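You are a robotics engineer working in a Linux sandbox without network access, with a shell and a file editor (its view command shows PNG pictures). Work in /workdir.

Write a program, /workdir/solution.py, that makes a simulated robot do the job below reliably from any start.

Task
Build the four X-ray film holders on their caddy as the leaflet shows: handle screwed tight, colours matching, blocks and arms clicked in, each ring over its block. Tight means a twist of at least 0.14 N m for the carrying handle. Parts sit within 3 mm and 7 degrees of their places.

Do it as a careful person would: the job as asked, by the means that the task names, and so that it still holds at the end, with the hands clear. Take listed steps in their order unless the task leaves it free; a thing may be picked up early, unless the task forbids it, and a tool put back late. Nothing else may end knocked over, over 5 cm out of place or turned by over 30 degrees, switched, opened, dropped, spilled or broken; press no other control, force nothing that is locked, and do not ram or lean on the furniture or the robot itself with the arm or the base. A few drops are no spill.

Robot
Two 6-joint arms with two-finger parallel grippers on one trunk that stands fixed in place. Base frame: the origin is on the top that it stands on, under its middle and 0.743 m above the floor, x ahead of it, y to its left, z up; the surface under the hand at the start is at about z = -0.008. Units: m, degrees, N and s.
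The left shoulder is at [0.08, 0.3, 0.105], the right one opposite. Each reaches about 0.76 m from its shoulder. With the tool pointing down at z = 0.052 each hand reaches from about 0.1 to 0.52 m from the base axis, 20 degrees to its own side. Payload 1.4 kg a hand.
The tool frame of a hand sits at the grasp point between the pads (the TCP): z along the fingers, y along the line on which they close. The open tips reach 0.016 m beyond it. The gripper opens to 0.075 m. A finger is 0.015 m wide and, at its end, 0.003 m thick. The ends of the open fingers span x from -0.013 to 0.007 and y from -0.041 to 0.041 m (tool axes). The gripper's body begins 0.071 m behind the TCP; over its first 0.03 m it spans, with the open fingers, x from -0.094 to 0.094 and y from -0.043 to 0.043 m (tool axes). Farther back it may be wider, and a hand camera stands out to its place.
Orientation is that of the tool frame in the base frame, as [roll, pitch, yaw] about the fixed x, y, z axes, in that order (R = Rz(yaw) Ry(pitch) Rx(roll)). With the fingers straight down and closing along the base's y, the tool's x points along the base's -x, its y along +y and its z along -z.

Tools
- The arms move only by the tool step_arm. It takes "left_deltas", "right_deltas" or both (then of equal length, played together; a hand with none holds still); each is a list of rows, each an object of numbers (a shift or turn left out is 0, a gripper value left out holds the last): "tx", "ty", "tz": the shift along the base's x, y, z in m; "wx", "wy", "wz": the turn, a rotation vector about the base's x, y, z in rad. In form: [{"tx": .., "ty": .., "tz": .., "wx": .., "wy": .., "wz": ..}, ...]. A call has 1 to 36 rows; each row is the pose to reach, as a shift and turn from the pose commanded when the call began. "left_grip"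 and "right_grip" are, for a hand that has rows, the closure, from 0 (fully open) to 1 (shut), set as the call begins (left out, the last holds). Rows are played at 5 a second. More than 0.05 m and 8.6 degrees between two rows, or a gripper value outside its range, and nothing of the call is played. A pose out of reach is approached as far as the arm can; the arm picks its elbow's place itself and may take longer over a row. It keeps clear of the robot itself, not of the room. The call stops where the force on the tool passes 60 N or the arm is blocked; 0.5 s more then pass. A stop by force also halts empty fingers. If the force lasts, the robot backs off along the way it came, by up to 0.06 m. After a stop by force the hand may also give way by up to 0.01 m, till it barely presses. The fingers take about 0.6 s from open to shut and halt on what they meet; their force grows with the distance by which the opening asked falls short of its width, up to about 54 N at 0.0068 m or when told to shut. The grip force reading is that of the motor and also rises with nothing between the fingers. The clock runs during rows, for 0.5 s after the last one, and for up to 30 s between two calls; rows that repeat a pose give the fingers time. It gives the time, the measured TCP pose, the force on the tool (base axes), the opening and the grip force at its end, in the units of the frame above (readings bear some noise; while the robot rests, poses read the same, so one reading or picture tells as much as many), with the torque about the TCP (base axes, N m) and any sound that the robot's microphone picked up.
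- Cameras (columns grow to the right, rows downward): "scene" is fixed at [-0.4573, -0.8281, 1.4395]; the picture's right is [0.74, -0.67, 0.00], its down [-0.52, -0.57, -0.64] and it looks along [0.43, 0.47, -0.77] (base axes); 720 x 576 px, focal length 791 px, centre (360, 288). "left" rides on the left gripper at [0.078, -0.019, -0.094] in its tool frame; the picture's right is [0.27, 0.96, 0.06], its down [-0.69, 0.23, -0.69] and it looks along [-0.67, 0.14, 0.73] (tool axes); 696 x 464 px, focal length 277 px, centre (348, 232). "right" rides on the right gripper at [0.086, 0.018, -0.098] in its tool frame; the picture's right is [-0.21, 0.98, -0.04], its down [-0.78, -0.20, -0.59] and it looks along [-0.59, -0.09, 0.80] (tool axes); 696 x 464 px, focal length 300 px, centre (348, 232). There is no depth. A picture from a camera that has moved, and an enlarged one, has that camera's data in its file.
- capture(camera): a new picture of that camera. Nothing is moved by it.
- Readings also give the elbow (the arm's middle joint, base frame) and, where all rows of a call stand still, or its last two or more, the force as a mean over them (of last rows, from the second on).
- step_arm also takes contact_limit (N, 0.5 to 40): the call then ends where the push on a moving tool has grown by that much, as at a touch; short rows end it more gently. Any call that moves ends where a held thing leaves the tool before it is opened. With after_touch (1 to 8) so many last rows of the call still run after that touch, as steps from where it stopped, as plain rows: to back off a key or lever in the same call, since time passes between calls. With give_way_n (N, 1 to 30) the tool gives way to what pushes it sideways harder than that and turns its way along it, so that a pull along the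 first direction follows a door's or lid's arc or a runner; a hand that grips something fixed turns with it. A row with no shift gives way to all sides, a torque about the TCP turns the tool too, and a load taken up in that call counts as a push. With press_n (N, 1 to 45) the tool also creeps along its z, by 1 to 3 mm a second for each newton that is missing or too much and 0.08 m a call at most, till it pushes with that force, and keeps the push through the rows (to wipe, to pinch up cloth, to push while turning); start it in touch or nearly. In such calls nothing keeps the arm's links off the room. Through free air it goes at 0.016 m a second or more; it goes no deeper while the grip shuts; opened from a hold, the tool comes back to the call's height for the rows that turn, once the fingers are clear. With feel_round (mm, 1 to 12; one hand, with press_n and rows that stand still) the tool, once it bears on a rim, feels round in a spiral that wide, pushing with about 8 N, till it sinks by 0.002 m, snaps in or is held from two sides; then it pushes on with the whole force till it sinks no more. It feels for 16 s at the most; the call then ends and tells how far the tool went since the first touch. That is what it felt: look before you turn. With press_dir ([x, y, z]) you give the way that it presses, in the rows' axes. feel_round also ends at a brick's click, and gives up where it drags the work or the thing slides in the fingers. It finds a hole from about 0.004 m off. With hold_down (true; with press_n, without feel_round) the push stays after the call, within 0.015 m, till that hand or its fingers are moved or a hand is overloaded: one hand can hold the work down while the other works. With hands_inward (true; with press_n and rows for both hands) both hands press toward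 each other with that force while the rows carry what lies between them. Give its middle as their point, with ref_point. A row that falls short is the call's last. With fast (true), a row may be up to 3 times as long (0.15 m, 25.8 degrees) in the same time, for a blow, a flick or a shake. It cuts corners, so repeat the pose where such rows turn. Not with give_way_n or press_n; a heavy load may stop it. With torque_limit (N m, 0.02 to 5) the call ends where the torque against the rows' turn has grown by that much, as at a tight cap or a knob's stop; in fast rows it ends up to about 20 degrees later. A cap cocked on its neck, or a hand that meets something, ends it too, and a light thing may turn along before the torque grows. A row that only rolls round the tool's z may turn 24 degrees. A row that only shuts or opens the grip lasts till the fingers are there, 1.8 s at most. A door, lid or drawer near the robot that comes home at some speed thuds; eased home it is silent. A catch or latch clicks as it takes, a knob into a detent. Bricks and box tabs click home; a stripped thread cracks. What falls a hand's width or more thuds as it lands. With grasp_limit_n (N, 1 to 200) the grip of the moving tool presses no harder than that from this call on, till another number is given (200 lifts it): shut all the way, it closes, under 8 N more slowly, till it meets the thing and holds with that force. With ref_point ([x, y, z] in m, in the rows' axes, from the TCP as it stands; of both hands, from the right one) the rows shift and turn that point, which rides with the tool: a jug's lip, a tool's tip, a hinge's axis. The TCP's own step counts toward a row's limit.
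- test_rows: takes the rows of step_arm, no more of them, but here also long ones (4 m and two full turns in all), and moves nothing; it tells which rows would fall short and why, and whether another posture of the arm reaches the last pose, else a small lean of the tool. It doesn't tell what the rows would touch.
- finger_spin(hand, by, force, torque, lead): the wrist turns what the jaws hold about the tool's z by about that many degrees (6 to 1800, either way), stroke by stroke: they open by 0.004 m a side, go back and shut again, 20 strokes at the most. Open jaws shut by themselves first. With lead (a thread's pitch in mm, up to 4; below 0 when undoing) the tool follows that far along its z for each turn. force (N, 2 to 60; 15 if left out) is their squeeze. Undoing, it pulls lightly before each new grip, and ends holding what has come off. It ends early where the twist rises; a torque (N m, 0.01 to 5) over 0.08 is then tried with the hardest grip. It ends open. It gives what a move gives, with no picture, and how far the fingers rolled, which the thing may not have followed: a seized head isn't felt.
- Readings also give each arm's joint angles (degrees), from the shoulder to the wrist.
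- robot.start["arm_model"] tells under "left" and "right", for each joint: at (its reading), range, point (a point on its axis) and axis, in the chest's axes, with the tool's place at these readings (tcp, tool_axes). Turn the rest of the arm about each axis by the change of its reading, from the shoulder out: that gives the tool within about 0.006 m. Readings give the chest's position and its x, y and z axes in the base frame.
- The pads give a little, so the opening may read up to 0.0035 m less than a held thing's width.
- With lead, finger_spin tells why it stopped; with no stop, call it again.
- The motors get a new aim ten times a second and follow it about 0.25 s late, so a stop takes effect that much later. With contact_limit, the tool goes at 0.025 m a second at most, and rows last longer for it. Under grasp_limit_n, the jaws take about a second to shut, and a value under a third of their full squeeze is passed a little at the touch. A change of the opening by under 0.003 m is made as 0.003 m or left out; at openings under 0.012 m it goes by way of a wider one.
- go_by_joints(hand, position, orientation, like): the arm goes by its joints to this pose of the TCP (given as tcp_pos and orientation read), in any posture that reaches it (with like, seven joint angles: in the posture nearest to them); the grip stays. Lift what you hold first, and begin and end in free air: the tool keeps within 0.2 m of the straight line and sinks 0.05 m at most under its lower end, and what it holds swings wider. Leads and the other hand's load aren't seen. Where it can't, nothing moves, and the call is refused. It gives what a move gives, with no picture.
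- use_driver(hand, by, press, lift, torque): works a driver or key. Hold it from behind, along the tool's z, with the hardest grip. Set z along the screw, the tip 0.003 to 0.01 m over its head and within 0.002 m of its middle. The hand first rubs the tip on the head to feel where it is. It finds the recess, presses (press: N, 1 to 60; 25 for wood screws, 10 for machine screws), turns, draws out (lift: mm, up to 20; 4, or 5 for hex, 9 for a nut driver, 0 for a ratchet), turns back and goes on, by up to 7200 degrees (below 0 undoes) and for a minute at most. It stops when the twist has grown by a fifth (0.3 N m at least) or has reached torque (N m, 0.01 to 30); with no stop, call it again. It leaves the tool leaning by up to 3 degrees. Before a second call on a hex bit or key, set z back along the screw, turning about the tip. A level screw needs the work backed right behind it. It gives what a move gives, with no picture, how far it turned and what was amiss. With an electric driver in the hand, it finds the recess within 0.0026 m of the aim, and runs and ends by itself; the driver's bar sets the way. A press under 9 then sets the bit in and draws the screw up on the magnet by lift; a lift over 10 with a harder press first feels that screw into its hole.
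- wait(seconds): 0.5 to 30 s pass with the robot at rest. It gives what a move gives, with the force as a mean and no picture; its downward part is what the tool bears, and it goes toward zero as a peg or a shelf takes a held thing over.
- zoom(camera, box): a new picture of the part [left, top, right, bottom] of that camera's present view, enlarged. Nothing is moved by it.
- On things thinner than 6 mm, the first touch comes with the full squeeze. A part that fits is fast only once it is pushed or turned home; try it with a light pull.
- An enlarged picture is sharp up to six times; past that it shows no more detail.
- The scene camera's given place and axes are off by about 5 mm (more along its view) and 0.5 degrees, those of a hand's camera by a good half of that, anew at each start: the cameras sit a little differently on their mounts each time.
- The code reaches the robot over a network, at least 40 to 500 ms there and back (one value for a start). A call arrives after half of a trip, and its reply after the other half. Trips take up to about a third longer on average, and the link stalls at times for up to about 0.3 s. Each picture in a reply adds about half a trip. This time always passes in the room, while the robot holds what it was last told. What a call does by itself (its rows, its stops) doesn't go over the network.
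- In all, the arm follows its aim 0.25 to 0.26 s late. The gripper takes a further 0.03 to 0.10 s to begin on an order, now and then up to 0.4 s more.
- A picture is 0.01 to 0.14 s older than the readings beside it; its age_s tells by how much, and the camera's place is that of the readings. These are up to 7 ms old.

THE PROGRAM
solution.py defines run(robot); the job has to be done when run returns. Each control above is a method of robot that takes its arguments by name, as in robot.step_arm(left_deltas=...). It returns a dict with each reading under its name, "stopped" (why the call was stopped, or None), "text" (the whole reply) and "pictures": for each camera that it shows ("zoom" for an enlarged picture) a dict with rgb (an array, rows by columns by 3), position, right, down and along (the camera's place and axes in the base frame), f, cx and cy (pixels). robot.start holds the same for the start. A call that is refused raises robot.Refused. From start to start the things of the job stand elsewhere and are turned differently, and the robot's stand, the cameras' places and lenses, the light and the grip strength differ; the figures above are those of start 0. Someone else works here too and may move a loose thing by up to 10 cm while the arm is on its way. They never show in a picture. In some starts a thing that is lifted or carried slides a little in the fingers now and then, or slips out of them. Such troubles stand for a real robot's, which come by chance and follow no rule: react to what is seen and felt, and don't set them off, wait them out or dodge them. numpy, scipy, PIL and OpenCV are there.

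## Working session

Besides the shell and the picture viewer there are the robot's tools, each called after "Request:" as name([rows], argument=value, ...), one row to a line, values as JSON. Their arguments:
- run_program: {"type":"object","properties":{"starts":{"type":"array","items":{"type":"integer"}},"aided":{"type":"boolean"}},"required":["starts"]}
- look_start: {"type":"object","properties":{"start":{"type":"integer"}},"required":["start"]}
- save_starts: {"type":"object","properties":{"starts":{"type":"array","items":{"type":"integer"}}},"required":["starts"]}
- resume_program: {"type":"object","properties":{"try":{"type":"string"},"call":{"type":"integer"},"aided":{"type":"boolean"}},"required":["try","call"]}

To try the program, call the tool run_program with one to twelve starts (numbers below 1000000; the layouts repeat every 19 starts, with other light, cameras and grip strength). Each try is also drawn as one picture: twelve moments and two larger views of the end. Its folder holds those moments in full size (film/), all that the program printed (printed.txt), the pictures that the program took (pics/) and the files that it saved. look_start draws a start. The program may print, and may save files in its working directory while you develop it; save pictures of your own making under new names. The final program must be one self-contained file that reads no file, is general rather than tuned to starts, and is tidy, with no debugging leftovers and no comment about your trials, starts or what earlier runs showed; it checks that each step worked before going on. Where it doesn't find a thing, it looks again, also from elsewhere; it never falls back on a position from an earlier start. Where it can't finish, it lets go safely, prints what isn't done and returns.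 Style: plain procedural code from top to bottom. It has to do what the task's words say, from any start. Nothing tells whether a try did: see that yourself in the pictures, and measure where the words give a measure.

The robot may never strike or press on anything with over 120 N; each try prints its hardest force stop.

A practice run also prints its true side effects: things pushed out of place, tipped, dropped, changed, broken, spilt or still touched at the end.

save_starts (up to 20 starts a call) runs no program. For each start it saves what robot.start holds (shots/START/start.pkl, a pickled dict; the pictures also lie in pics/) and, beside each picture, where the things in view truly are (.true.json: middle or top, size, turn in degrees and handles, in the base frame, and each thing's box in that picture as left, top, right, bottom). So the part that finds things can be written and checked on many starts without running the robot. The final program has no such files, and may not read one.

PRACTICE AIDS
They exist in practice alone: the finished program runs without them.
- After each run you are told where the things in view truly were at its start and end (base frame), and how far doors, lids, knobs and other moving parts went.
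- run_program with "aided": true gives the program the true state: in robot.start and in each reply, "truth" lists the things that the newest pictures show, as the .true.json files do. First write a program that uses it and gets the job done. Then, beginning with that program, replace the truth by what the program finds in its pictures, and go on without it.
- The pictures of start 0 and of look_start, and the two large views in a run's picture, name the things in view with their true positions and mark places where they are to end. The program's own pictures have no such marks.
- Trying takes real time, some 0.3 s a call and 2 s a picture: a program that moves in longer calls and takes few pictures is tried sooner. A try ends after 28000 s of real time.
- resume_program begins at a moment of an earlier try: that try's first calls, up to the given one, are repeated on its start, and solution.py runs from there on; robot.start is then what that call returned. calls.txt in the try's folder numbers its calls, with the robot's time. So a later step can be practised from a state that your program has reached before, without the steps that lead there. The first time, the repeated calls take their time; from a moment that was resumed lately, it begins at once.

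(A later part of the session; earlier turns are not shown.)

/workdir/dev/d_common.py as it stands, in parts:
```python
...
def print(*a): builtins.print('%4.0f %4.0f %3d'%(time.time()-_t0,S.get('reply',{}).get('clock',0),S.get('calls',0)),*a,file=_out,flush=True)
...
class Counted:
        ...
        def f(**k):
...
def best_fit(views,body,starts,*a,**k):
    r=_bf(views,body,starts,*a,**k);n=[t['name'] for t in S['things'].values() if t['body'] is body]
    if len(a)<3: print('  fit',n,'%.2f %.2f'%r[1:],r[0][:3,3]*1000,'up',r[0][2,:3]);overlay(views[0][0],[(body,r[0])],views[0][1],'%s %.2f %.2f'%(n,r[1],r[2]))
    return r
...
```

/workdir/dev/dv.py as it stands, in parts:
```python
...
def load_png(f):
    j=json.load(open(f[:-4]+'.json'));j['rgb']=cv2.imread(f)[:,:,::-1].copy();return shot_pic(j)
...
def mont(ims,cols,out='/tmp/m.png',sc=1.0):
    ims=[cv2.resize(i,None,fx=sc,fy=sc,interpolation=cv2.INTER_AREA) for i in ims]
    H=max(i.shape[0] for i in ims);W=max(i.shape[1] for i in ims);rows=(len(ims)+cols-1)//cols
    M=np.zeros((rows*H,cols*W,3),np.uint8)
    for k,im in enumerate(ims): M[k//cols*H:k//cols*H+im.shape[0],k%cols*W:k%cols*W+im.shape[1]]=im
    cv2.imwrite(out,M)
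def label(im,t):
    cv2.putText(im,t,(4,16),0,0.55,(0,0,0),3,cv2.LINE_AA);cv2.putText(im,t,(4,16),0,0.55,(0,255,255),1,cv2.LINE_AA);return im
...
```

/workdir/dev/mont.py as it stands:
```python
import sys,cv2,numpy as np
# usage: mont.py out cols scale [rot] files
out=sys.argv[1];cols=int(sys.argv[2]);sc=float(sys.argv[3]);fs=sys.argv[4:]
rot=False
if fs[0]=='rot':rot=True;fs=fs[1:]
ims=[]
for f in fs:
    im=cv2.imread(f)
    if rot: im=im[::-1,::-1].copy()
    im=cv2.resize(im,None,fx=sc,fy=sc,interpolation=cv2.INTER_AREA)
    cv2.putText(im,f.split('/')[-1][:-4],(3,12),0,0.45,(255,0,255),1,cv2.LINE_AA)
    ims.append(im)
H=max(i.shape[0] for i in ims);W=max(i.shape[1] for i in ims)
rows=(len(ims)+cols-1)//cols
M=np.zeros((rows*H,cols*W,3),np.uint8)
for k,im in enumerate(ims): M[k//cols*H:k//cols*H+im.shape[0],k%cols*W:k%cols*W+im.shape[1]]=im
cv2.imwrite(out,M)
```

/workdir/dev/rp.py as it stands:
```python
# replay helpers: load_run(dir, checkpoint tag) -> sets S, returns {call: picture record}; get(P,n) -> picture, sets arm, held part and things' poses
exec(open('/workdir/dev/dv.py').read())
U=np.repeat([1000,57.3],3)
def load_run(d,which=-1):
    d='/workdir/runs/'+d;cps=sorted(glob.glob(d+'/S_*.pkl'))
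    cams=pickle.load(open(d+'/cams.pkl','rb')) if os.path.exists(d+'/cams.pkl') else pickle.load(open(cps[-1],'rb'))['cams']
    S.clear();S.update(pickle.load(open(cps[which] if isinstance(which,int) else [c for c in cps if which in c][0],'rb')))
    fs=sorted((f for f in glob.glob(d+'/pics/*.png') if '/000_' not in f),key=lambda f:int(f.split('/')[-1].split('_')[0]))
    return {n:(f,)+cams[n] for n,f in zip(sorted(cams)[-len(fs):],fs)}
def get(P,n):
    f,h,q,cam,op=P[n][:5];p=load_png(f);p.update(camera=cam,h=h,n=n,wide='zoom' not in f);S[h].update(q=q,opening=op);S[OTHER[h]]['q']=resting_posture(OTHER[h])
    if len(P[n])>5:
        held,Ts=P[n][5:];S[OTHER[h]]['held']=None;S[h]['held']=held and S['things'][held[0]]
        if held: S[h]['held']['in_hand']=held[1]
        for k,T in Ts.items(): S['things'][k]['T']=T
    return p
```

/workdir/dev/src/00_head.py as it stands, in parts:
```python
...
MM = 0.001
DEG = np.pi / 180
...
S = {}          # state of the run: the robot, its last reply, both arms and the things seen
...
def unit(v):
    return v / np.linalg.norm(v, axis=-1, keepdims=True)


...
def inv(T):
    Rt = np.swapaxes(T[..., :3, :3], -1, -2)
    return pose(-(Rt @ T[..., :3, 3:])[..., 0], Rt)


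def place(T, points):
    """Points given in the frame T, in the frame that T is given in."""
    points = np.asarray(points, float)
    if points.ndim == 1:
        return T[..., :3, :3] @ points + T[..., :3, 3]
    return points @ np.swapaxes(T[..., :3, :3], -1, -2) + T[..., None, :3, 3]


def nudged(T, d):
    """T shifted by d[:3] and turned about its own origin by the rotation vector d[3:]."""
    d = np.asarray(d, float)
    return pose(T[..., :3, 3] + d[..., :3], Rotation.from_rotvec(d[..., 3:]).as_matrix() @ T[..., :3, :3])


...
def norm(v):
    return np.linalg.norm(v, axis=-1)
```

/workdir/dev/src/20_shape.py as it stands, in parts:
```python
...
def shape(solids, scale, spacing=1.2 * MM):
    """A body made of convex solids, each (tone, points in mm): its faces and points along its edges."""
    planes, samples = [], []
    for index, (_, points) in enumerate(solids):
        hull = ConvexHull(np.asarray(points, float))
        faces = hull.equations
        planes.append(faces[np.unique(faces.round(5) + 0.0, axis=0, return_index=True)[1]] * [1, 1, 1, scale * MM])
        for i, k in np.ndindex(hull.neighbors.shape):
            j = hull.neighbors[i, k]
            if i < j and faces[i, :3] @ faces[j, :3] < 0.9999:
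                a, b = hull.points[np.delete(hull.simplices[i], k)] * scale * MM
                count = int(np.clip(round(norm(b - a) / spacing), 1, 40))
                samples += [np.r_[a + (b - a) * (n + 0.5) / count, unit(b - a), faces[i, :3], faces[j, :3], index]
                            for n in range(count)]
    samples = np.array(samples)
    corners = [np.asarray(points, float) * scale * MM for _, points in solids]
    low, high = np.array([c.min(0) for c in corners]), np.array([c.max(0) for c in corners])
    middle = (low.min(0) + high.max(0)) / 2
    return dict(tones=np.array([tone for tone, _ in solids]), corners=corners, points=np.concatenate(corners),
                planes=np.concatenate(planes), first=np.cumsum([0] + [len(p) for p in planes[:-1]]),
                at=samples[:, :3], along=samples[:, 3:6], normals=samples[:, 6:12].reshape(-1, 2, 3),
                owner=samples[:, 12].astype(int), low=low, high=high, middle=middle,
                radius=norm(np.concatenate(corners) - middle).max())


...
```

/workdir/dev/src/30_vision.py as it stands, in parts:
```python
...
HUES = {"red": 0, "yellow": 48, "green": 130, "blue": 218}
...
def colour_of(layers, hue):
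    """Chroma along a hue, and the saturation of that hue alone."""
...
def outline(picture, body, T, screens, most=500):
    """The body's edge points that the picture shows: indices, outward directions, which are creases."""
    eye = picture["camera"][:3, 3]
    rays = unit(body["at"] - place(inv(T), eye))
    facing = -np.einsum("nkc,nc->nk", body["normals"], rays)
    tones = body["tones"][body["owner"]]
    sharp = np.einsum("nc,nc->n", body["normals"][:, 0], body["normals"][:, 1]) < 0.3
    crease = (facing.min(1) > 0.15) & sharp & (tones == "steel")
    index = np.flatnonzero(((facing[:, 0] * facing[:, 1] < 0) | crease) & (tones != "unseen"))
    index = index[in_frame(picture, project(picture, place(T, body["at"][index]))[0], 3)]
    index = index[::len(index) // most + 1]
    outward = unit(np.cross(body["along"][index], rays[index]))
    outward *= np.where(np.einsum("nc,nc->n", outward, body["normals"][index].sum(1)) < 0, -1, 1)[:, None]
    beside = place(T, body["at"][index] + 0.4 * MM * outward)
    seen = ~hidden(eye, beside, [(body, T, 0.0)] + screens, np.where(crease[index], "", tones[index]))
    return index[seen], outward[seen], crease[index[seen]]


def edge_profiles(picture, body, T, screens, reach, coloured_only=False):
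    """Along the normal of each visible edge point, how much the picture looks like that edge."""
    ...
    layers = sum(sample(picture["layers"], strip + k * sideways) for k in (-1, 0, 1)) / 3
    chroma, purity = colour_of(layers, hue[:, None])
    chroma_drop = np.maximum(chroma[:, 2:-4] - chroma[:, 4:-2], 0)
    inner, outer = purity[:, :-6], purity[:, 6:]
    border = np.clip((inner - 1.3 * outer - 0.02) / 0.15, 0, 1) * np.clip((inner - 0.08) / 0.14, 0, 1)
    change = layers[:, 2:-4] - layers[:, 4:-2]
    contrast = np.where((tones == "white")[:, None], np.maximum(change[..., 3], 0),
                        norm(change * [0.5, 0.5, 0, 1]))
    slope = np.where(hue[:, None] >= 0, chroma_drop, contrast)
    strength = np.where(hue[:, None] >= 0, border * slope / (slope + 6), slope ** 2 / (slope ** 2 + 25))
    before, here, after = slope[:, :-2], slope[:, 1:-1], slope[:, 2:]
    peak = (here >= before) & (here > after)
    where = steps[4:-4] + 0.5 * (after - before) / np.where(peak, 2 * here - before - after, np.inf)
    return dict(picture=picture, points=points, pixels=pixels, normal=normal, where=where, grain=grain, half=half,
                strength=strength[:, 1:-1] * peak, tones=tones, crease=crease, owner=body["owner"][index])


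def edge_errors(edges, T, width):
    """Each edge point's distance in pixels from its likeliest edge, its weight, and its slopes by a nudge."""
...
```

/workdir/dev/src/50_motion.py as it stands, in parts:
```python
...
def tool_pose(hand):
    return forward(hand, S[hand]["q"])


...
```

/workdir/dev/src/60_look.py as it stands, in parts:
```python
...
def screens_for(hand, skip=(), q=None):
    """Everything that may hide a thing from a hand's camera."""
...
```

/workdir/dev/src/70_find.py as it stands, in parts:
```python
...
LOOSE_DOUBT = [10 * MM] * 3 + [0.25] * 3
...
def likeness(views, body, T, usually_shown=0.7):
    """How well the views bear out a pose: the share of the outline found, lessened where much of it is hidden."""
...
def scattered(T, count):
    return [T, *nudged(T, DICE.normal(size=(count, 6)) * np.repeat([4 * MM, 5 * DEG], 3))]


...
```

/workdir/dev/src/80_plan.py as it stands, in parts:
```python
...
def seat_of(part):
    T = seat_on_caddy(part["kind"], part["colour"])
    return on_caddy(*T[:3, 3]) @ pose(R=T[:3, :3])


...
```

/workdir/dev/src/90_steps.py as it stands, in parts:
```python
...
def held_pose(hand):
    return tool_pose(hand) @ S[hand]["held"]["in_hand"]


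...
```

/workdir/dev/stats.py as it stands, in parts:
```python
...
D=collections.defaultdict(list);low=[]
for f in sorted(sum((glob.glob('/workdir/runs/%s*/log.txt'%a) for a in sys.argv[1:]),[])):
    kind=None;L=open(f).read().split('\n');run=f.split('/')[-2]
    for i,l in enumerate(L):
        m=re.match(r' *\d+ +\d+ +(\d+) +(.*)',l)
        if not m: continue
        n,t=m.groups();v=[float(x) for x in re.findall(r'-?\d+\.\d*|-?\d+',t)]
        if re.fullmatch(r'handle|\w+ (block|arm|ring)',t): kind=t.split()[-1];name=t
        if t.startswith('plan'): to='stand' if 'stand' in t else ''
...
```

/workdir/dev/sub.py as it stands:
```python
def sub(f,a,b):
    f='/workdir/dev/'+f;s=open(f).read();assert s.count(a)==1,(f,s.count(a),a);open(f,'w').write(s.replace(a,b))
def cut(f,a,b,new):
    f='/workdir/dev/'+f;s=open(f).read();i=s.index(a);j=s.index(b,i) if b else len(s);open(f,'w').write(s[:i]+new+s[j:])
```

```bash
cd /workdir/dev; ./lg 028_start8 600 665 | cut -c1-150
```

```text
600 line [-0.32 0.74 0.89] [-0.45 0.39 0.63 -0.77 0.52 0.45] [ 1.18 -1.42 -2.65 4.07 -1.72 -1.63]
601 down [ 0.3 -0.1 1.61 -0.01 0. 0.06]
602 down [ 0.29 -0.1 1.4 -0.03 0.03 0.05]
603 down [ 0.28 -0.09 1.22 -0.02 0.04 0.05]
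604 shut [-0.41 -1.28 1.23 -0.44 0.08 -0.1 ] open 11.9 13.3
609 hand [-1.04 0.17 0.57 -0.25 -0.22 -0.21] 0.99 0.99 2
609 work [-1.16 -0.01 -0.49 0.07 -0.04 0.47] 0.90
610 line [ 0.34 0.49 -4.49] [-0.58 -0.75 0.38 -0.35 0.67 0.24] [ 1.12 0.8 -5.13 4.33 -1.7 -1.68]
612 hand [ 0.11 0.01 -0.16 -0.08 0.07 -0.08] 0.98 0.98 2
612 work [ 0.36 -0.52 -0.53 0.01 0. -0.05] 0.89
612 miss [-0.32 0.96 43.32] [0.1 0.71 0.16]
613 line [ 0.46 0.67 -0.57] [-0.69 -0.65 0.41 -0.32 0.62 0.45] [ 1.12 0.79 -5.12 4.33 -1.7 -1.68]
614 line [-0.12 0.29 -1.55] [-0.61 -0.59 0.02 -0.03 0.53 0.18] [ 1.12 0.79 -5.12 4.33 -1.7 -1.68]
616 hand [-0.05 -0.01 0.07 0.05 -0.01 0.03] 0.99 0.99 2
616 work [-0.13 0.13 -0.7 0.04 -0.04 -0.05] 0.93
616 miss [ 0.05 0.21 45.99] [ 0.09 0.07 -0.22]
617 in [-0.37 -0.64 28.63 0.29 -0.03 -0.51] [4.1, -0.3, 2.2]
618 low [-0.11 -0.23 0.28 0.33 -0.3 -0.51] [4.4, -0.5, 1.5]
622 fit ['blue ring'] 0.99 0.00 [389.21 234.59 97.02] up [ 0.05 -0. 1. ]
622 seat [-0.1 0.72 -0.09 2.93 0.22 1.28]
622 green ring
622 plan left w14 lean +37>+38 SEAT [0.8 0.9|0.4 0.2]
624 fit ['green ring'] 0.00 0.00 [ 199.24 -256.45 -2.99] up [ 0. -0.01 1. ]
624 fit ['green ring'] 0.13 0.00 [ 207.46 -267.21 11.9 ] up [ 0.12 -0.45 0.88]
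624 SETBACK the green ring is not where it was
628 fit ['green ring'] 0.92 0.00 [ 200.95 -258.95 6.17] up [ 0. -0. 1.]
630 fit ['green ring'] 0.93 0.00 [ 200.86 -259.13 6.56] up [0.01 0. 1. ]
630 plan left w14 lean +45>+45 SEAT [1.9 0.9|0.4 0.2]
633 fit ['green ring'] 0.96 0.00 [ 199.48 -257.39 -2.34] up [ 0. -0.01 1. ]
633 seen [-1.37 1.45 -6.7 0.78 -0.13 -0.91] open 22.0 22.3
634 line [0.55 0.86 3.07] [-0.48 0.73 0.33 -0.52 0.38 0.44] [ 1.15 -1.13 -2.28 3.42 -1.73 -1.66]
635 down [-0.01 0.73 1.15 -0.32 -0.12 0.1 ]
636 down [-0.47 1.37 -0.14 -0.29 -0.12 0.08]
637 shut [-0.45 1.19 -0.95 -0.5 -0.23 0.09] open 12.2 13.3
642 hand [ 0.71 1.29 3.81 -2.35 0.16 1.89] 0.59 0.59 60
642 work [-1.02 0.62 -1.63 0.06 0.05 -0.1 ] 0.89
643 line [-0.73 0.3 -4.63] [-0.53 -0.59 0.55 -0.72 0.89 0.43] [ 1.17 0.15 -4.24 4.04 -1.73 -1.62]
644 line [ 0.38 -0.56 0.21] [-0.53 -0.29 0.4 -0.32 0.83 0.47] [ 1.17 0.15 -4.24 4.04 -1.73 -1.62]
646 hand [-0.72 0.15 1.17 -0.49 0.05 -1.17] 0.58 0.58 60
646 work [-0.07 -0.7 -1.59 0.04 0.07 -0.15] 0.91
646 miss [ 2.03 0.19 47.32] [-0.8 -0.05 1.37]
647 line [-1.17 -0.11 0.45] [-0.11 -0.49 0.7 -0.95 0.26 0.76] [ 1.17 0.15 -4.24 4.04 -1.73 -1.62]
648 line [ 0.1 0.9 -0.81] [-0.54 -0.4 0.56 -0.88 0.9 0.66] [ 1.17 0.15 -4.24 4.04 -1.73 -1.62]
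649 line [-0.54 0.29 -0.44] [-0.35 -0.39 0.51 -0.89 0.71 0.57] [ 1.17 0.15 -4.24 4.04 -1.73 -1.62]
651 hand [-0.87 0.18 1.72 0.57 -0.44 -0.03] 0.61 0.61 60
651 work [-0.29 0.24 -1.48 0.02 0.06 -0.01] 0.91
651 miss [ 1.63 0.22 46.34] [-0.26 -0.37 -0.48]
652 line [1.09 1.14 2.84] [-0.69 0.17 0.42 -0.64 0.84 0.49] [ 1.17 0.19 -4.27 4.04 -1.73 -1.62]
653 line [-0.12 -0.29 1.26] [-0.52 0.33 0.25 -0.36 0.74 0.21] [ 1.17 0.19 -4.27 4.04 -1.73 -1.62]
655 hand [ 1.19 -0.35 -2.22 -0.23 0.64 -0.59] 0.58 0.58 60
655 work [ 0.61 -0.07 -1.51 0.05 0.05 0.05] 0.95
655 miss [-3.23 -0.52 49.54] [-0.45 0.39 0.2 ]
656 in [ 0.72 -1.81 41.35 -1.07 -1.65 0.23] [-0.6, -2.2, 8.8]
657 low [ 4.9 -6.55 34.88 -3.63 -6.21 0.1 ] [-10.2, 4.4, 21.1]
661 fit ['green ring'] 0.03 0.00 [307.86 35.62 96.64] up [ 0.02 -0. 1. ]
661 fit ['green ring'] 0.14 0.13 [579.29 246.05 10.65] up [-0.56 0.83 -0.07]
661 SETBACK the green ring is not where it was
663 fit ['green ring'] 0.05 0.00 [300.89 24.11 100.25] up [-0.05 0. 1. ]
```

```bash
cd /workdir/dev; python3 mont.py /tmp/m.png 3 0.62 $(./pic 028_start8 641r) $(./pic 028_start1 574r 669r 677r) $(./pic 028_start6 320r) $(./pic 028_start0 191r 550r) $(./pic 028_start2 386r) $(./pic 028_start8 89r)
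```

```text
Traceback (most recent call last):
  File "/workdir/dev/./pic", line 10, in <module>
    print(o if os.path.exists(o) and not c.endswith('r') else m[n])
                                                              ~^^^
KeyError: 677
```

View /tmp/m.png

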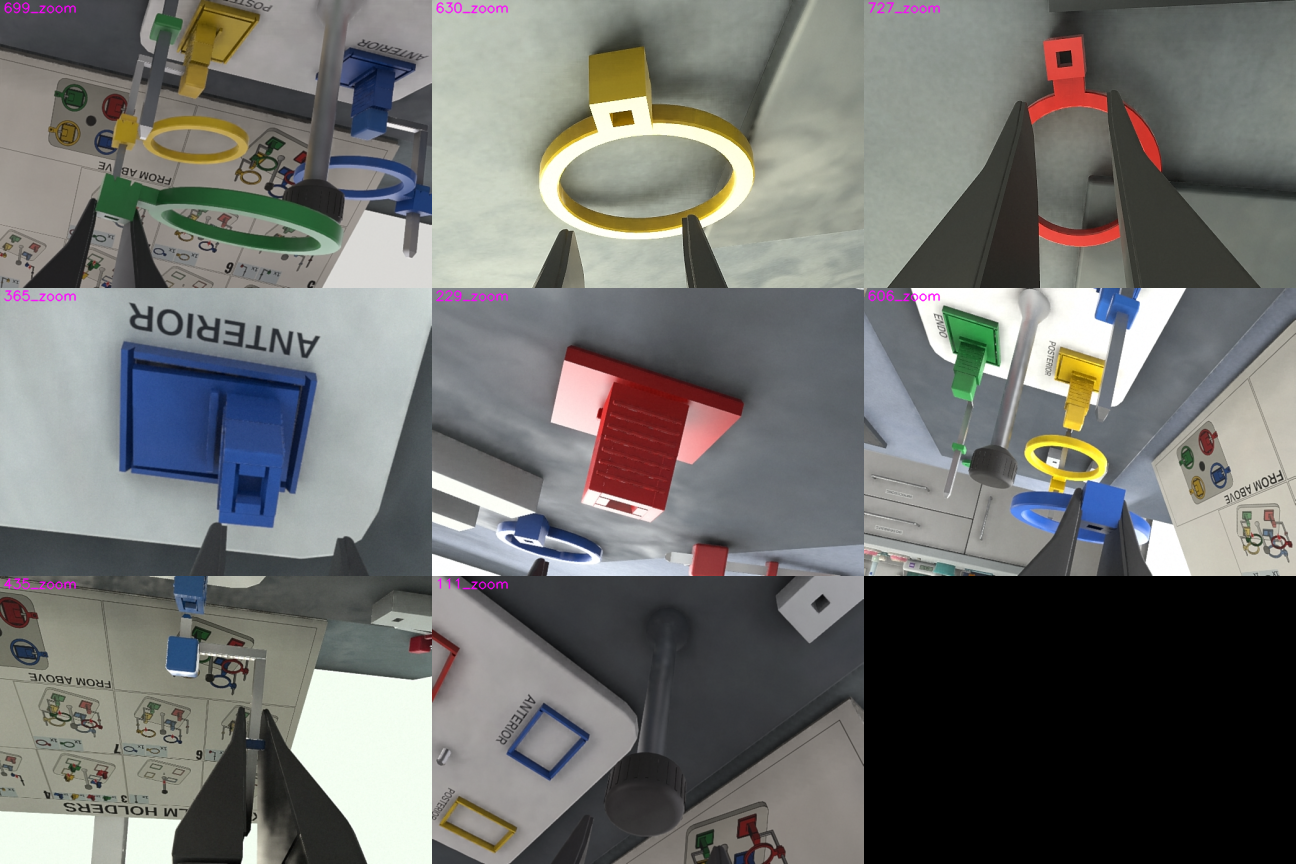

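```bash
cd /workdir/dev; cat > mkbench.py <<'EOF'
# collects look_again / in-hand pictures of runs -> /tmp/bench.pkl
exec(open('rp.py').read())
cases=[]
for d in sorted(glob.glob('/workdir/runs/024_*')+glob.glob('/workdir/runs/028_*')):
    run=d.split('/')[-1]
    try: P=load_run(run,'stock')
    except Exception as e: print(run,e);continue
    L=open(d+'/log.txt').read().split('\n');name=None
    for i,l in enumerate(L):
        m=re.match(r' *\d+ +\d+ +(\d+) +(.*)',l)
        if not m: continue
        n,t=int(m[1]),m[2]
        if re.fullmatch(r'handle|\w+ (block|arm|ring)',t): name=t
        if t.startswith('hand ['):
            k=n-1 if n-1 in P else n
            p=get(P,k);h=p['h'];T=held_pose(h);mode='hand'
        elif t.startswith('seen [') or t.startswith('seat ['):
            k=n;mode=t[:4]
            prev=[P[j][6][name] for j in sorted(P) if j<k and P[j][6].get(name) is not None]
            p=get(P,k);h=p['h']
            if mode=='seat': T=seat_of(S['things'][name])
            else:
                nxt=[j for j in sorted(P) if j>k][:1]
                if not prev: continue
                T=prev[-1]
                pos=np.array([float(x) for x in re.findall(r'-?\d+\.\d*',L[i-1].split('] ',1)[1])][2:5])*MM
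                if norm(T[:3,3]-pos)>0.012: continue
        else: continue
        cases.append(dict(id='%s:%d'%(run[1:].replace('_start','_'),k),f=P[k][0],cam=p['camera'],screens=screens_for(h,[name]),T=T,name=name,scale=S['scale'],mode=mode,tool=tool_pose(h)))
pickle.dump(cases,open('/tmp/bench.pkl','wb'));print(len(cases))
EOF
python3 mkbench.py; cat > bench2.py <<'EOF'
# fits all benchmark cases with the present src; prints score statistics, false scores and jumps against a saved reference
exec(open('rp.py').read())
C=pickle.load(open('/tmp/bench.pkl','rb'));tag=sys.argv[1];ref=sys.argv[2] if len(sys.argv)>2 else None
hover_of=lambda b,T:0
B={}
def body_of(c):
    k=(c['name'],c['scale'])
    if k not in B:
        col,_,kind=c['name'].rpartition(' ');B[k]=shape(globals()[kind+'_solids'](*([col] if col else [])),c['scale'])
    return B[k]
def one(c):
    global DICE
    DICE=np.random.default_rng(1)
    p=load_png(c['f']);p['camera']=c['cam'];v=[(p,c['screens'])];b=body_of(c)
    doubt=[4*MM]*3+[5*DEG]*3 if c['mode']=='hand' else LOOSE_DOUBT
    T,s,_=best_fit(v,b,scattered(c['T'],5),5*MM,doubt,0.5)
    W=nudged(c['T'],[*(unit(DICE.normal(size=3)*[1,1,0])*0.02),0,0,DICE.uniform(0.8,2.3)])
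    Tw,sw,_=best_fit(v,b,scattered(W,5),5*MM,doubt,0.5)
    far=norm(place(Tw,b['points'])-place(T,b['points'])).max()>0.008 and c['name']!='handle'
    return T,likeness(v,b,T,0.25),sw*far
import multiprocessing as mp
cv2.setNumThreads(1)
with mp.Pool(2) as pool: R=pool.map(one,C,20)
pickle.dump(R,open('/tmp/bench_%s.pkl'%tag,'wb'))
for kind in ('handle','block','arm','ring'):
    i=[k for k,c in enumerate(C) if c['name'].endswith(kind)]
    s=np.sort([R[k][1] for k in i]);w=np.sort([R[k][2] for k in i])
    j=[norm((inv(C[k]['tool'])@R[k][0]-inv(C[k+1]['tool'])@R[k+1][0])[:3,3])*1000 for k in i if k+1<len(C) and C[k]['mode']==C[k+1]['mode']=='hand' and C[k]['name']==C[k+1]['name'] and int(C[k+1]['id'].split(':')[1])-int(C[k]['id'].split(':')[1])<7]
    print(kind,len(i),'low',s[:5],'p10 %.2f'%s[len(s)//10],'| false',w[-4:],'| jitter med %.2f p90 %.2f'%tuple(np.percentile(j or [0],[50,90])))
print('low:',' '.join('%s/%s=%.2f'%(c['id'],c['name'].replace(' ',''),r[1]) for c,r in zip(C,R) if r[1]<0.72))
if ref:
    R0=pickle.load(open('/tmp/bench_%s.pkl'%ref,'rb'));d=np.array([norm((a[0]-b[0])[:3,3])*1000 for a,b in zip(R,R0)])
    print('moved med %.2f p90 %.2f'%tuple(np.percentile(d,[50,90])),' '.join('%s/%s:%.1f(%.2f>%.2f)'%(C[k]['id'],C[k]['name'][-4:],d[k],R0[k][1],R[k][1]) for k in np.argsort(-d)[:10]))
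EOF
export OMP_NUM_THREADS=1 OPENBLAS_NUM_THREADS=1; time python3 bench2.py a
```

```text
558
handle 24 low [0.67 0.81 0.82 0.83 0.84] p10 0.82 | false [0. 0. 0. 0.] | jitter med 0.00 p90 0.00
block 122 low [0.56 0.61 0.66 0.76 0.83] p10 0.92 | false [0.59 0.63 0.7  0.81] | jitter med 0.31 p90 0.46
arm 267 low [0.21 0.76 0.76 0.77 0.8 ] p10 0.89 | false [0.46 0.49 0.5  0.75] | jitter med 0.26 p90 1.05
ring 145 low [0.27 0.33 0.55 0.56 0.57] p10 0.81 | false [0.25 0.28 0.28 0.29] | jitter med 0.17 p90 0.51
low: 24_17:378/yellowarm=0.21 28_0:191/redblock=0.66 28_0:234/blueblock=0.56 28_0:236/blueblock=0.61 28_1:574/yellowring=0.55 28_1:678/redring=0.33 28_1:681/redring=0.27 28_8:89/handle=0.67 28_8:641/greenring=0.56 28_8:645/greenring=0.57 28_8:650/greenring=0.59 28_8:654/greenring=0.58
real	1m54.156s
user	3m38.173s
sys	0m1.918s
```

```bash
cd /workdir/dev; cat > bview.py <<'EOF'
exec(open('rp.py').read())
C=pickle.load(open('/tmp/bench.pkl','rb'));R=pickle.load(open('/tmp/bench_%s.pkl'%sys.argv[1],'rb'));ims=[]
for id in sys.argv[2:]:
    k=[c['id'] for c in C].index(id);c=C[k];T=R[k][0]
    col,_,kind=c['name'].rpartition(' ');b=shape(globals()[kind+'_solids'](*([col] if col else [])),c['scale'])
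    p=load_png(c['f']);p['camera']=c['cam']
    e=edge_profiles(p,b,T,c['screens'],MM);im=p['rgb'][:,:,::-1].copy()
    if e:
      w=edge_errors(e,T,max(1.5,0.4*MM/e['grain']))[1]
      for u,x,cr in zip(e['pixels'],w,e['crease']): cv2.circle(im,(int(u[0]),int(u[1])),2,((255,255,0) if cr else (255,0,255)) if x>0.15 else (0,0,0),-1)
    ims.append(label(im,'%s %.2f'%(id,R[k][1])))
mont(ims,min(3,len(ims)),sc=0.66)
EOF
python3 bview.py a 28_1:678 28_1:681 28_0:234 24_17:378 28_8:641 28_1:574
```

```text
(no output)
```

View /tmp/m.png

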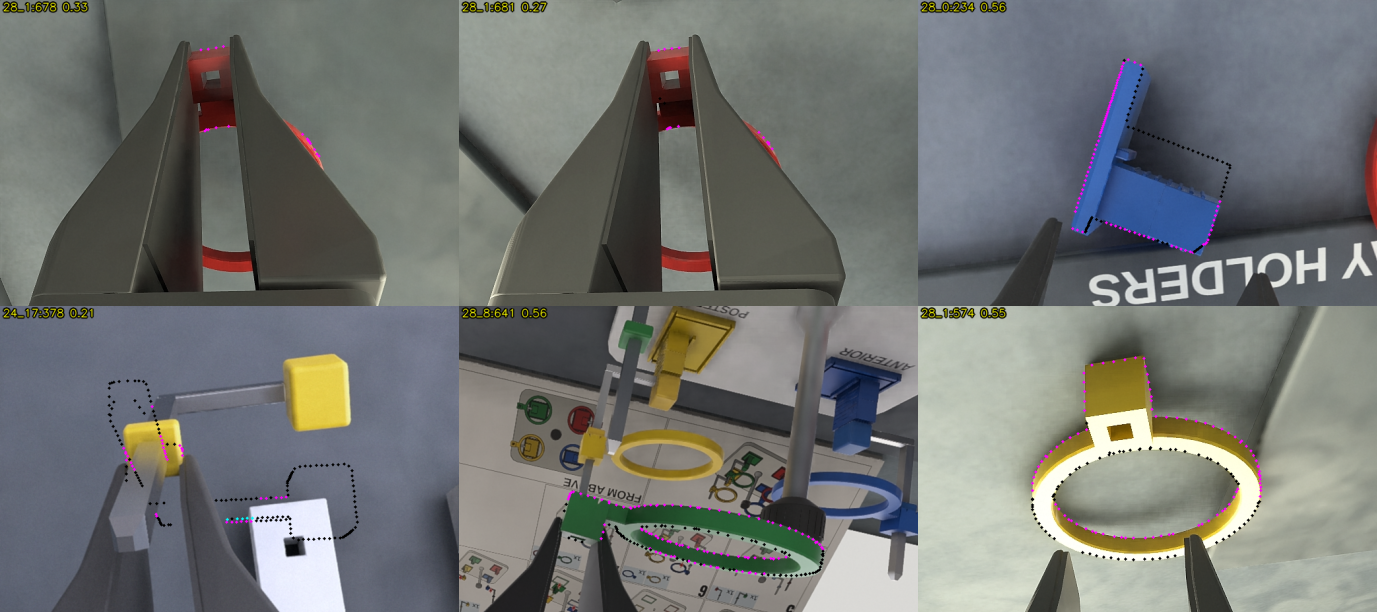

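```bash
cd /workdir/dev; cp -r src /tmp/src_a; python3 - <<'EOF'
from sub import *
sub('src/20_shape.py','''    return dict(tones=np.array([tone for tone, _ in solids]), corners=corners, points=np.concatenate(corners),
                planes=np.concatenate(planes), first=np.cumsum([0] + [len(p) for p in planes[:-1]]),
                at=samples[:, :3], along=samples[:, 3:6], normals=samples[:, 6:12].reshape(-1, 2, 3),
                owner=samples[:, 12].astype(int), low=low, high=high, middle=middle,
                radius=norm(np.concatenate(corners) - middle).max())
''','''    body = dict(tones=np.array([tone for tone, _ in solids]), corners=corners, points=np.concatenate(corners),
                planes=np.concatenate(planes), first=np.cumsum([0] + [len(p) for p in planes[:-1]]),
                at=samples[:, :3], along=samples[:, 3:6], normals=samples[:, 6:12].reshape(-1, 2, 3),
                owner=samples[:, 12].astype(int), low=low, high=high, middle=middle,
                radius=norm(np.concatenate(corners) - middle).max())
    one, other = body["normals"].swapaxes(0, 1)
    body["sharp"] = (one * other).sum(1) < 0.3
    for beside in (body["at"] + 0.3 * MM * (one - 0.5 * other), body["at"] + 0.3 * MM * (other - 0.5 * one)):
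        heights = beside @ body["planes"][:, :3].T + body["planes"][:, 3]
        body["sharp"] &= np.maximum.reduceat(heights, body["first"], axis=1).min(1) > 0
    return body
''')
sub('src/30_vision.py','''    sharp = np.einsum("nc,nc->n", body["normals"][:, 0], body["normals"][:, 1]) < 0.3
    crease = (facing.min(1) > 0.15) & sharp & (tones == "steel")
''','''    crease = (facing.min(1) > 0.15) & body["sharp"] & ((tones == "steel") | (len(body["tones"]) == 34))
''')
sub('src/30_vision.py','''    slope = np.where(hue[:, None] >= 0, chroma_drop, contrast)
    strength = np.where(hue[:, None] >= 0, border * slope / (slope + 6), slope ** 2 / (slope ** 2 + 25))
''','''    glare = np.clip((layers[:, :-6, 3] - 185) / 35, 0, 1) * np.maximum(change[..., 3], 0) * (inner > 1.3 * outer - 0.03)
    by_colour = ((hue >= 0) & ~crease)[:, None]
    slope = np.where(by_colour, chroma_drop + 0.5 * glare, contrast)
    strength = np.where(by_colour, np.maximum(border * slope / (slope + 6), 0.6 * glare ** 2 / (glare ** 2 + 150)), slope ** 2 / (slope ** 2 + 25))
''')
EOF
export OMP_NUM_THREADS=1 OPENBLAS_NUM_THREADS=1; python3 bench2.py b a; python3 bview.py b 28_8:641 28_1:574 28_0:191
```

```text
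handle 24 low [0.67 0.81 0.82 0.83 0.84] p10 0.82 | false [0. 0. 0. 0.] | jitter med 0.00 p90 0.00
block 122 low [0.56 0.61 0.76 0.83 0.85] p10 0.92 | false [0.58 0.59 0.63 0.7 ] | jitter med 0.31 p90 0.46
arm 267 low [0.47 0.81 0.83 0.85 0.86] p10 0.90 | false [0.46 0.48 0.51 0.75] | jitter med 0.24 p90 0.93
ring 145 low [0.27 0.28 0.29 0.53 0.55] p10 0.85 | false [0.19 0.2  0.21 0.22] | jitter med 0.21 p90 1.24
low: 24_17:378/yellowarm=0.47 24_4:611/greenring=0.71 24_4:614/greenring=0.72 28_0:234/blueblock=0.56 28_0:236/blueblock=0.61 28_1:574/yellowring=0.67 28_1:678/redring=0.28 28_1:681/redring=0.27 28_8:89/handle=0.67 28_8:641/greenring=0.29 28_8:645/greenring=0.53 28_8:650/greenring=0.61 28_8:654/greenring=0.55
moved med 0.01 p90 0.45 24_17:378/ arm:12.5(0.21>0.47) 28_6:672/ring:4.7(1.00>1.00) 28_8:641/ring:4.6(0.56>0.29) 24_2:428/ arm:4.4(0.76>0.92) 24_2:414/ arm:3.8(0.77>0.96) 28_8:645/ring:2.8(0.57>0.53) 28_6:712/ring:2.2(0.93>1.00) 28_6:704/ring:2.0(0.98>1.00) 28_8:654/ring:2.0(0.58>0.55) 28_6:717/ring:2.0(0.94>1.00)
```

View /tmp/m.png

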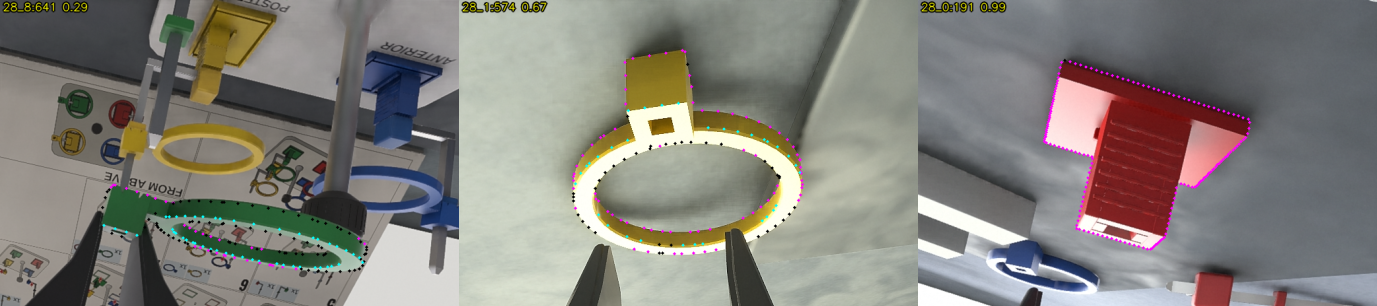

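```bash
cd /workdir/dev; cat > t1.py <<'EOF'
exec(open('rp.py').read())
C=pickle.load(open('/tmp/bench.pkl','rb'))
for id,x,ys,hue in (('28_8:641',400,range(296,410,5),130),('28_1:574',400,range(340,392,4),48)):
    c=C[[c['id'] for c in C].index(id)];p=load_png(c['f'])
    for y in ys:
        ch,pu=colour_of(p['layers'][y,x],hue);print(y,p['rgb'][y,x],'%.0f %.2f'%(ch,pu),end=' | ')
    print()
c=C[[c['id'] for c in C].index('28_8:641')];p=load_png(c['f'])
cv2.imwrite('/tmp/m.png',cv2.resize(p['rgb'][260:430,140:570,::-1],None,fx=2.5,fy=2.5,interpolation=cv2.INTER_CUBIC))
EOF
python3 t1.py
```

```text
296 [114  96  62] 0 0.00 | 301 [149 142 136] -2 0.00 | 306 [150 143 137] -2 0.00 | 311 [44 73 47] 26 0.28 | 316 [37 91 50] 48 0.49 | 321 [38 92 51] 48 0.48 | 326 [37 92 50] 49 0.49 | 331 [37 90 49] 48 0.48 | 336 [36 89 49] 48 0.49 | 341 [47 91 56] 39 0.35 | 346 [141 165 146] 21 0.12 | 351 [152 146 140] 0 0.00 | 356 [152 146 139] -2 0.00 | 361 [150 144 138] -2 0.00 | 366 [150 144 138] -2 0.00 | 371 [153 146 141] -2 0.00 | 376 [63 74 58] 13 0.14 | 381 [32 74 41] 38 0.47 | 386 [31 74 40] 39 0.48 | 391 [32 75 41] 39 0.48 | 396 [45 85 52] 36 0.34 | 401 [146 150 139] 7 0.02 | 406 [149 144 138] -1 0.00 | 
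340 [157 161 147] 8 0.05 | 344 [124 102  33] 77 0.58 | 348 [143 117  39] 91 0.62 | 352 [151 124  36] 99 0.63 | 356 [152 127  34] 103 0.64 | 360 [162 134  36] 111 0.67 | 364 [238 203  55] 150 0.63 | 368 [255 255 241] 11 0.04 | 372 [255 255 247] -3 0.00 | 376 [254 255 242] 1 0.00 | 380 [180 186 167] 8 0.03 | 384 [173 180 165] 3 0.00 | 388 [175 183 169] 1 0.00 | 
```

View /tmp/m.png

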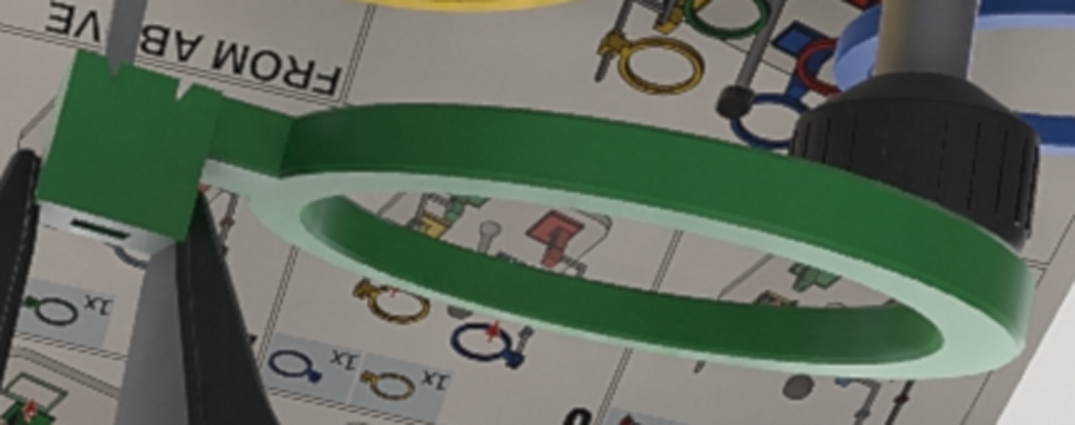

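```bash
cd /workdir/dev; cp /tmp/src_a/20_shape.py src/; python3 - <<'EOF'
from sub import *
sub('src/30_vision.py','''    crease = (facing.min(1) > 0.15) & body["sharp"] & ((tones == "steel") | (len(body["tones"]) == 34))
    index = np.flatnonzero(((facing[:, 0] * facing[:, 1] < 0) | crease) & (tones != "unseen"))
''','''    sharp = np.einsum("nc,nc->n", body["normals"][:, 0], body["normals"][:, 1]) < 0.3
    crease = (facing.min(1) > 0.15) & sharp & (tones == "steel")
    # Seen at a flat angle, the top of a plastic part mirrors the room and loses its colour.
    mirroring = ((body["normals"] @ T[2, :3] > 0.7) & (facing > 0) & (facing < 0.33)).any(1) & sharp & np.isin(tones, list(HUES))
    index = np.flatnonzero(((facing[:, 0] * facing[:, 1] < 0) | crease) & (tones != "unseen") & ~mirroring)
''')
sub('src/30_vision.py','(inner > 1.3 * outer - 0.03)','(outer < 0.12)')
EOF
export OMP_NUM_THREADS=1 OPENBLAS_NUM_THREADS=1; python3 bench2.py b a; python3 bview.py b 28_8:641 28_1:574 28_8:654
```

```text
handle 24 low [0.67 0.81 0.82 0.83 0.84] p10 0.82 | false [0. 0. 0. 0.] | jitter med 0.00 p90 0.00
block 122 low [0.56 0.61 0.76 0.77 0.85] p10 0.93 | false [0.63 0.63 0.65 0.65] | jitter med 1.26 p90 3.45
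arm 267 low [0.47 0.76 0.81 0.85 0.85] p10 0.91 | false [0.54 0.54 0.57 0.75] | jitter med 0.26 p90 0.86
ring 145 low [0.27 0.33 0.86 0.88 0.89] p10 0.94 | false [0.27 0.28 0.31 0.31] | jitter med 0.19 p90 0.50
low: 24_17:378/yellowarm=0.47 28_0:234/blueblock=0.56 28_0:236/blueblock=0.61 28_1:678/redring=0.33 28_1:681/redring=0.27 28_8:89/handle=0.67
moved med 0.00 p90 0.24 24_17:378/ arm:12.5(0.21>0.47) 24_1:282/lock:4.2(0.83>0.77) 24_2:414/ arm:3.9(0.77>0.96) 24_17:648/ring:2.0(0.74>0.99) 24_1:379/lock:1.7(0.93>0.97) 24_3:224/lock:1.6(0.90>0.97) 28_2:232/lock:1.6(0.95>0.94) 28_1:162/lock:1.5(0.90>0.94) 28_6:712/ring:1.4(0.93>0.98) 28_8:654/ring:1.4(0.58>0.90)
```

View /tmp/m.png

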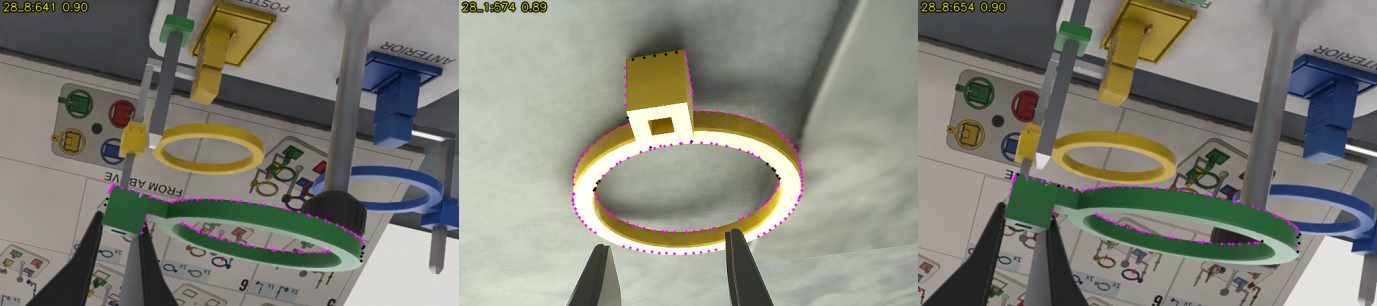

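```bash
cd /workdir/dev; python3 bview.py a 24_3:224 28_2:232 28_1:162; cp /tmp/m.png /tmp/m1.png; python3 bview.py b 24_3:224 28_2:232 28_1:162; python3 - <<'EOF'
import cv2,numpy as np,pickle
cv2.imwrite('/tmp/m.png',np.r_[cv2.imread('/tmp/m1.png'),cv2.imread('/tmp/m.png')])
C=pickle.load(open('/tmp/bench.pkl','rb'));A,B=(pickle.load(open('/tmp/bench_%s.pkl'%t,'rb')) for t in 'ab')
np.set_printoptions(precision=1,suppress=True)
for c,a,b in zip(C,A,B):
    d=(b[0]-a[0])[:3,3]*1000
    if np.linalg.norm(d)>0.7 and 'block' in c['name']: print(c['id'],c['name'],c['mode'],d,'vs expected a',(a[0]-c['T'])[:3,3]*1000,'b',(b[0]-c['T'])[:3,3]*1000)
EOF
```

```text
24_1:282 green block hand [-0.5 -4.1 -0.3] vs expected a [ 0.6 -0.1 -0.2] b [ 0.2 -4.2 -0.5]
24_1:330 green block hand [-0.2  0.2 -1.2] vs expected a [ 0.1 -0.7 -0.1] b [-0.1 -0.6 -1.3]
24_1:379 green block hand [-1.2  0.4 -1.1] vs expected a [-0.5 -0.5 -0.1] b [-1.6 -0.2 -1.2]
24_2:251 yellow block hand [ 0.1  0.2 -1.3] vs expected a [0.6 0.3 0.1] b [ 0.6  0.5 -1.2]
24_3:224 green block hand [ 0.   0.5 -1.6] vs expected a [ 0.5  0.2 -0. ] b [ 0.5  0.7 -1.6]
24_4:251 blue block hand [-0.2  1.2  0.2] vs expected a [-0.9  1.2 -1. ] b [-1.   2.4 -0.8]
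28_0:177 green block hand [ 0.7 -0.1  0.2] vs expected a [0.5 0.3 0. ] b [1.3 0.2 0.2]
28_1:162 green block hand [ 0.5  0.4 -1.4] vs expected a [0.7 0.5 0.2] b [ 1.1  0.9 -1.2]
28_2:232 yellow block hand [ 0.1  0.5 -1.5] vs expected a [ 0.6  0.5 -0.3] b [ 0.7  1.  -1.8]
28_6:213 yellow block hand [-0.8 -0.4 -1. ] vs expected a [ 0.8 -0.4  0.3] b [ 0.1 -0.8 -0.7]
28_8:190 red block hand [ 0.3 -0.1 -0.9] vs expected a [ 0.  -0.1  0.4] b [ 0.3 -0.2 -0.5]
```

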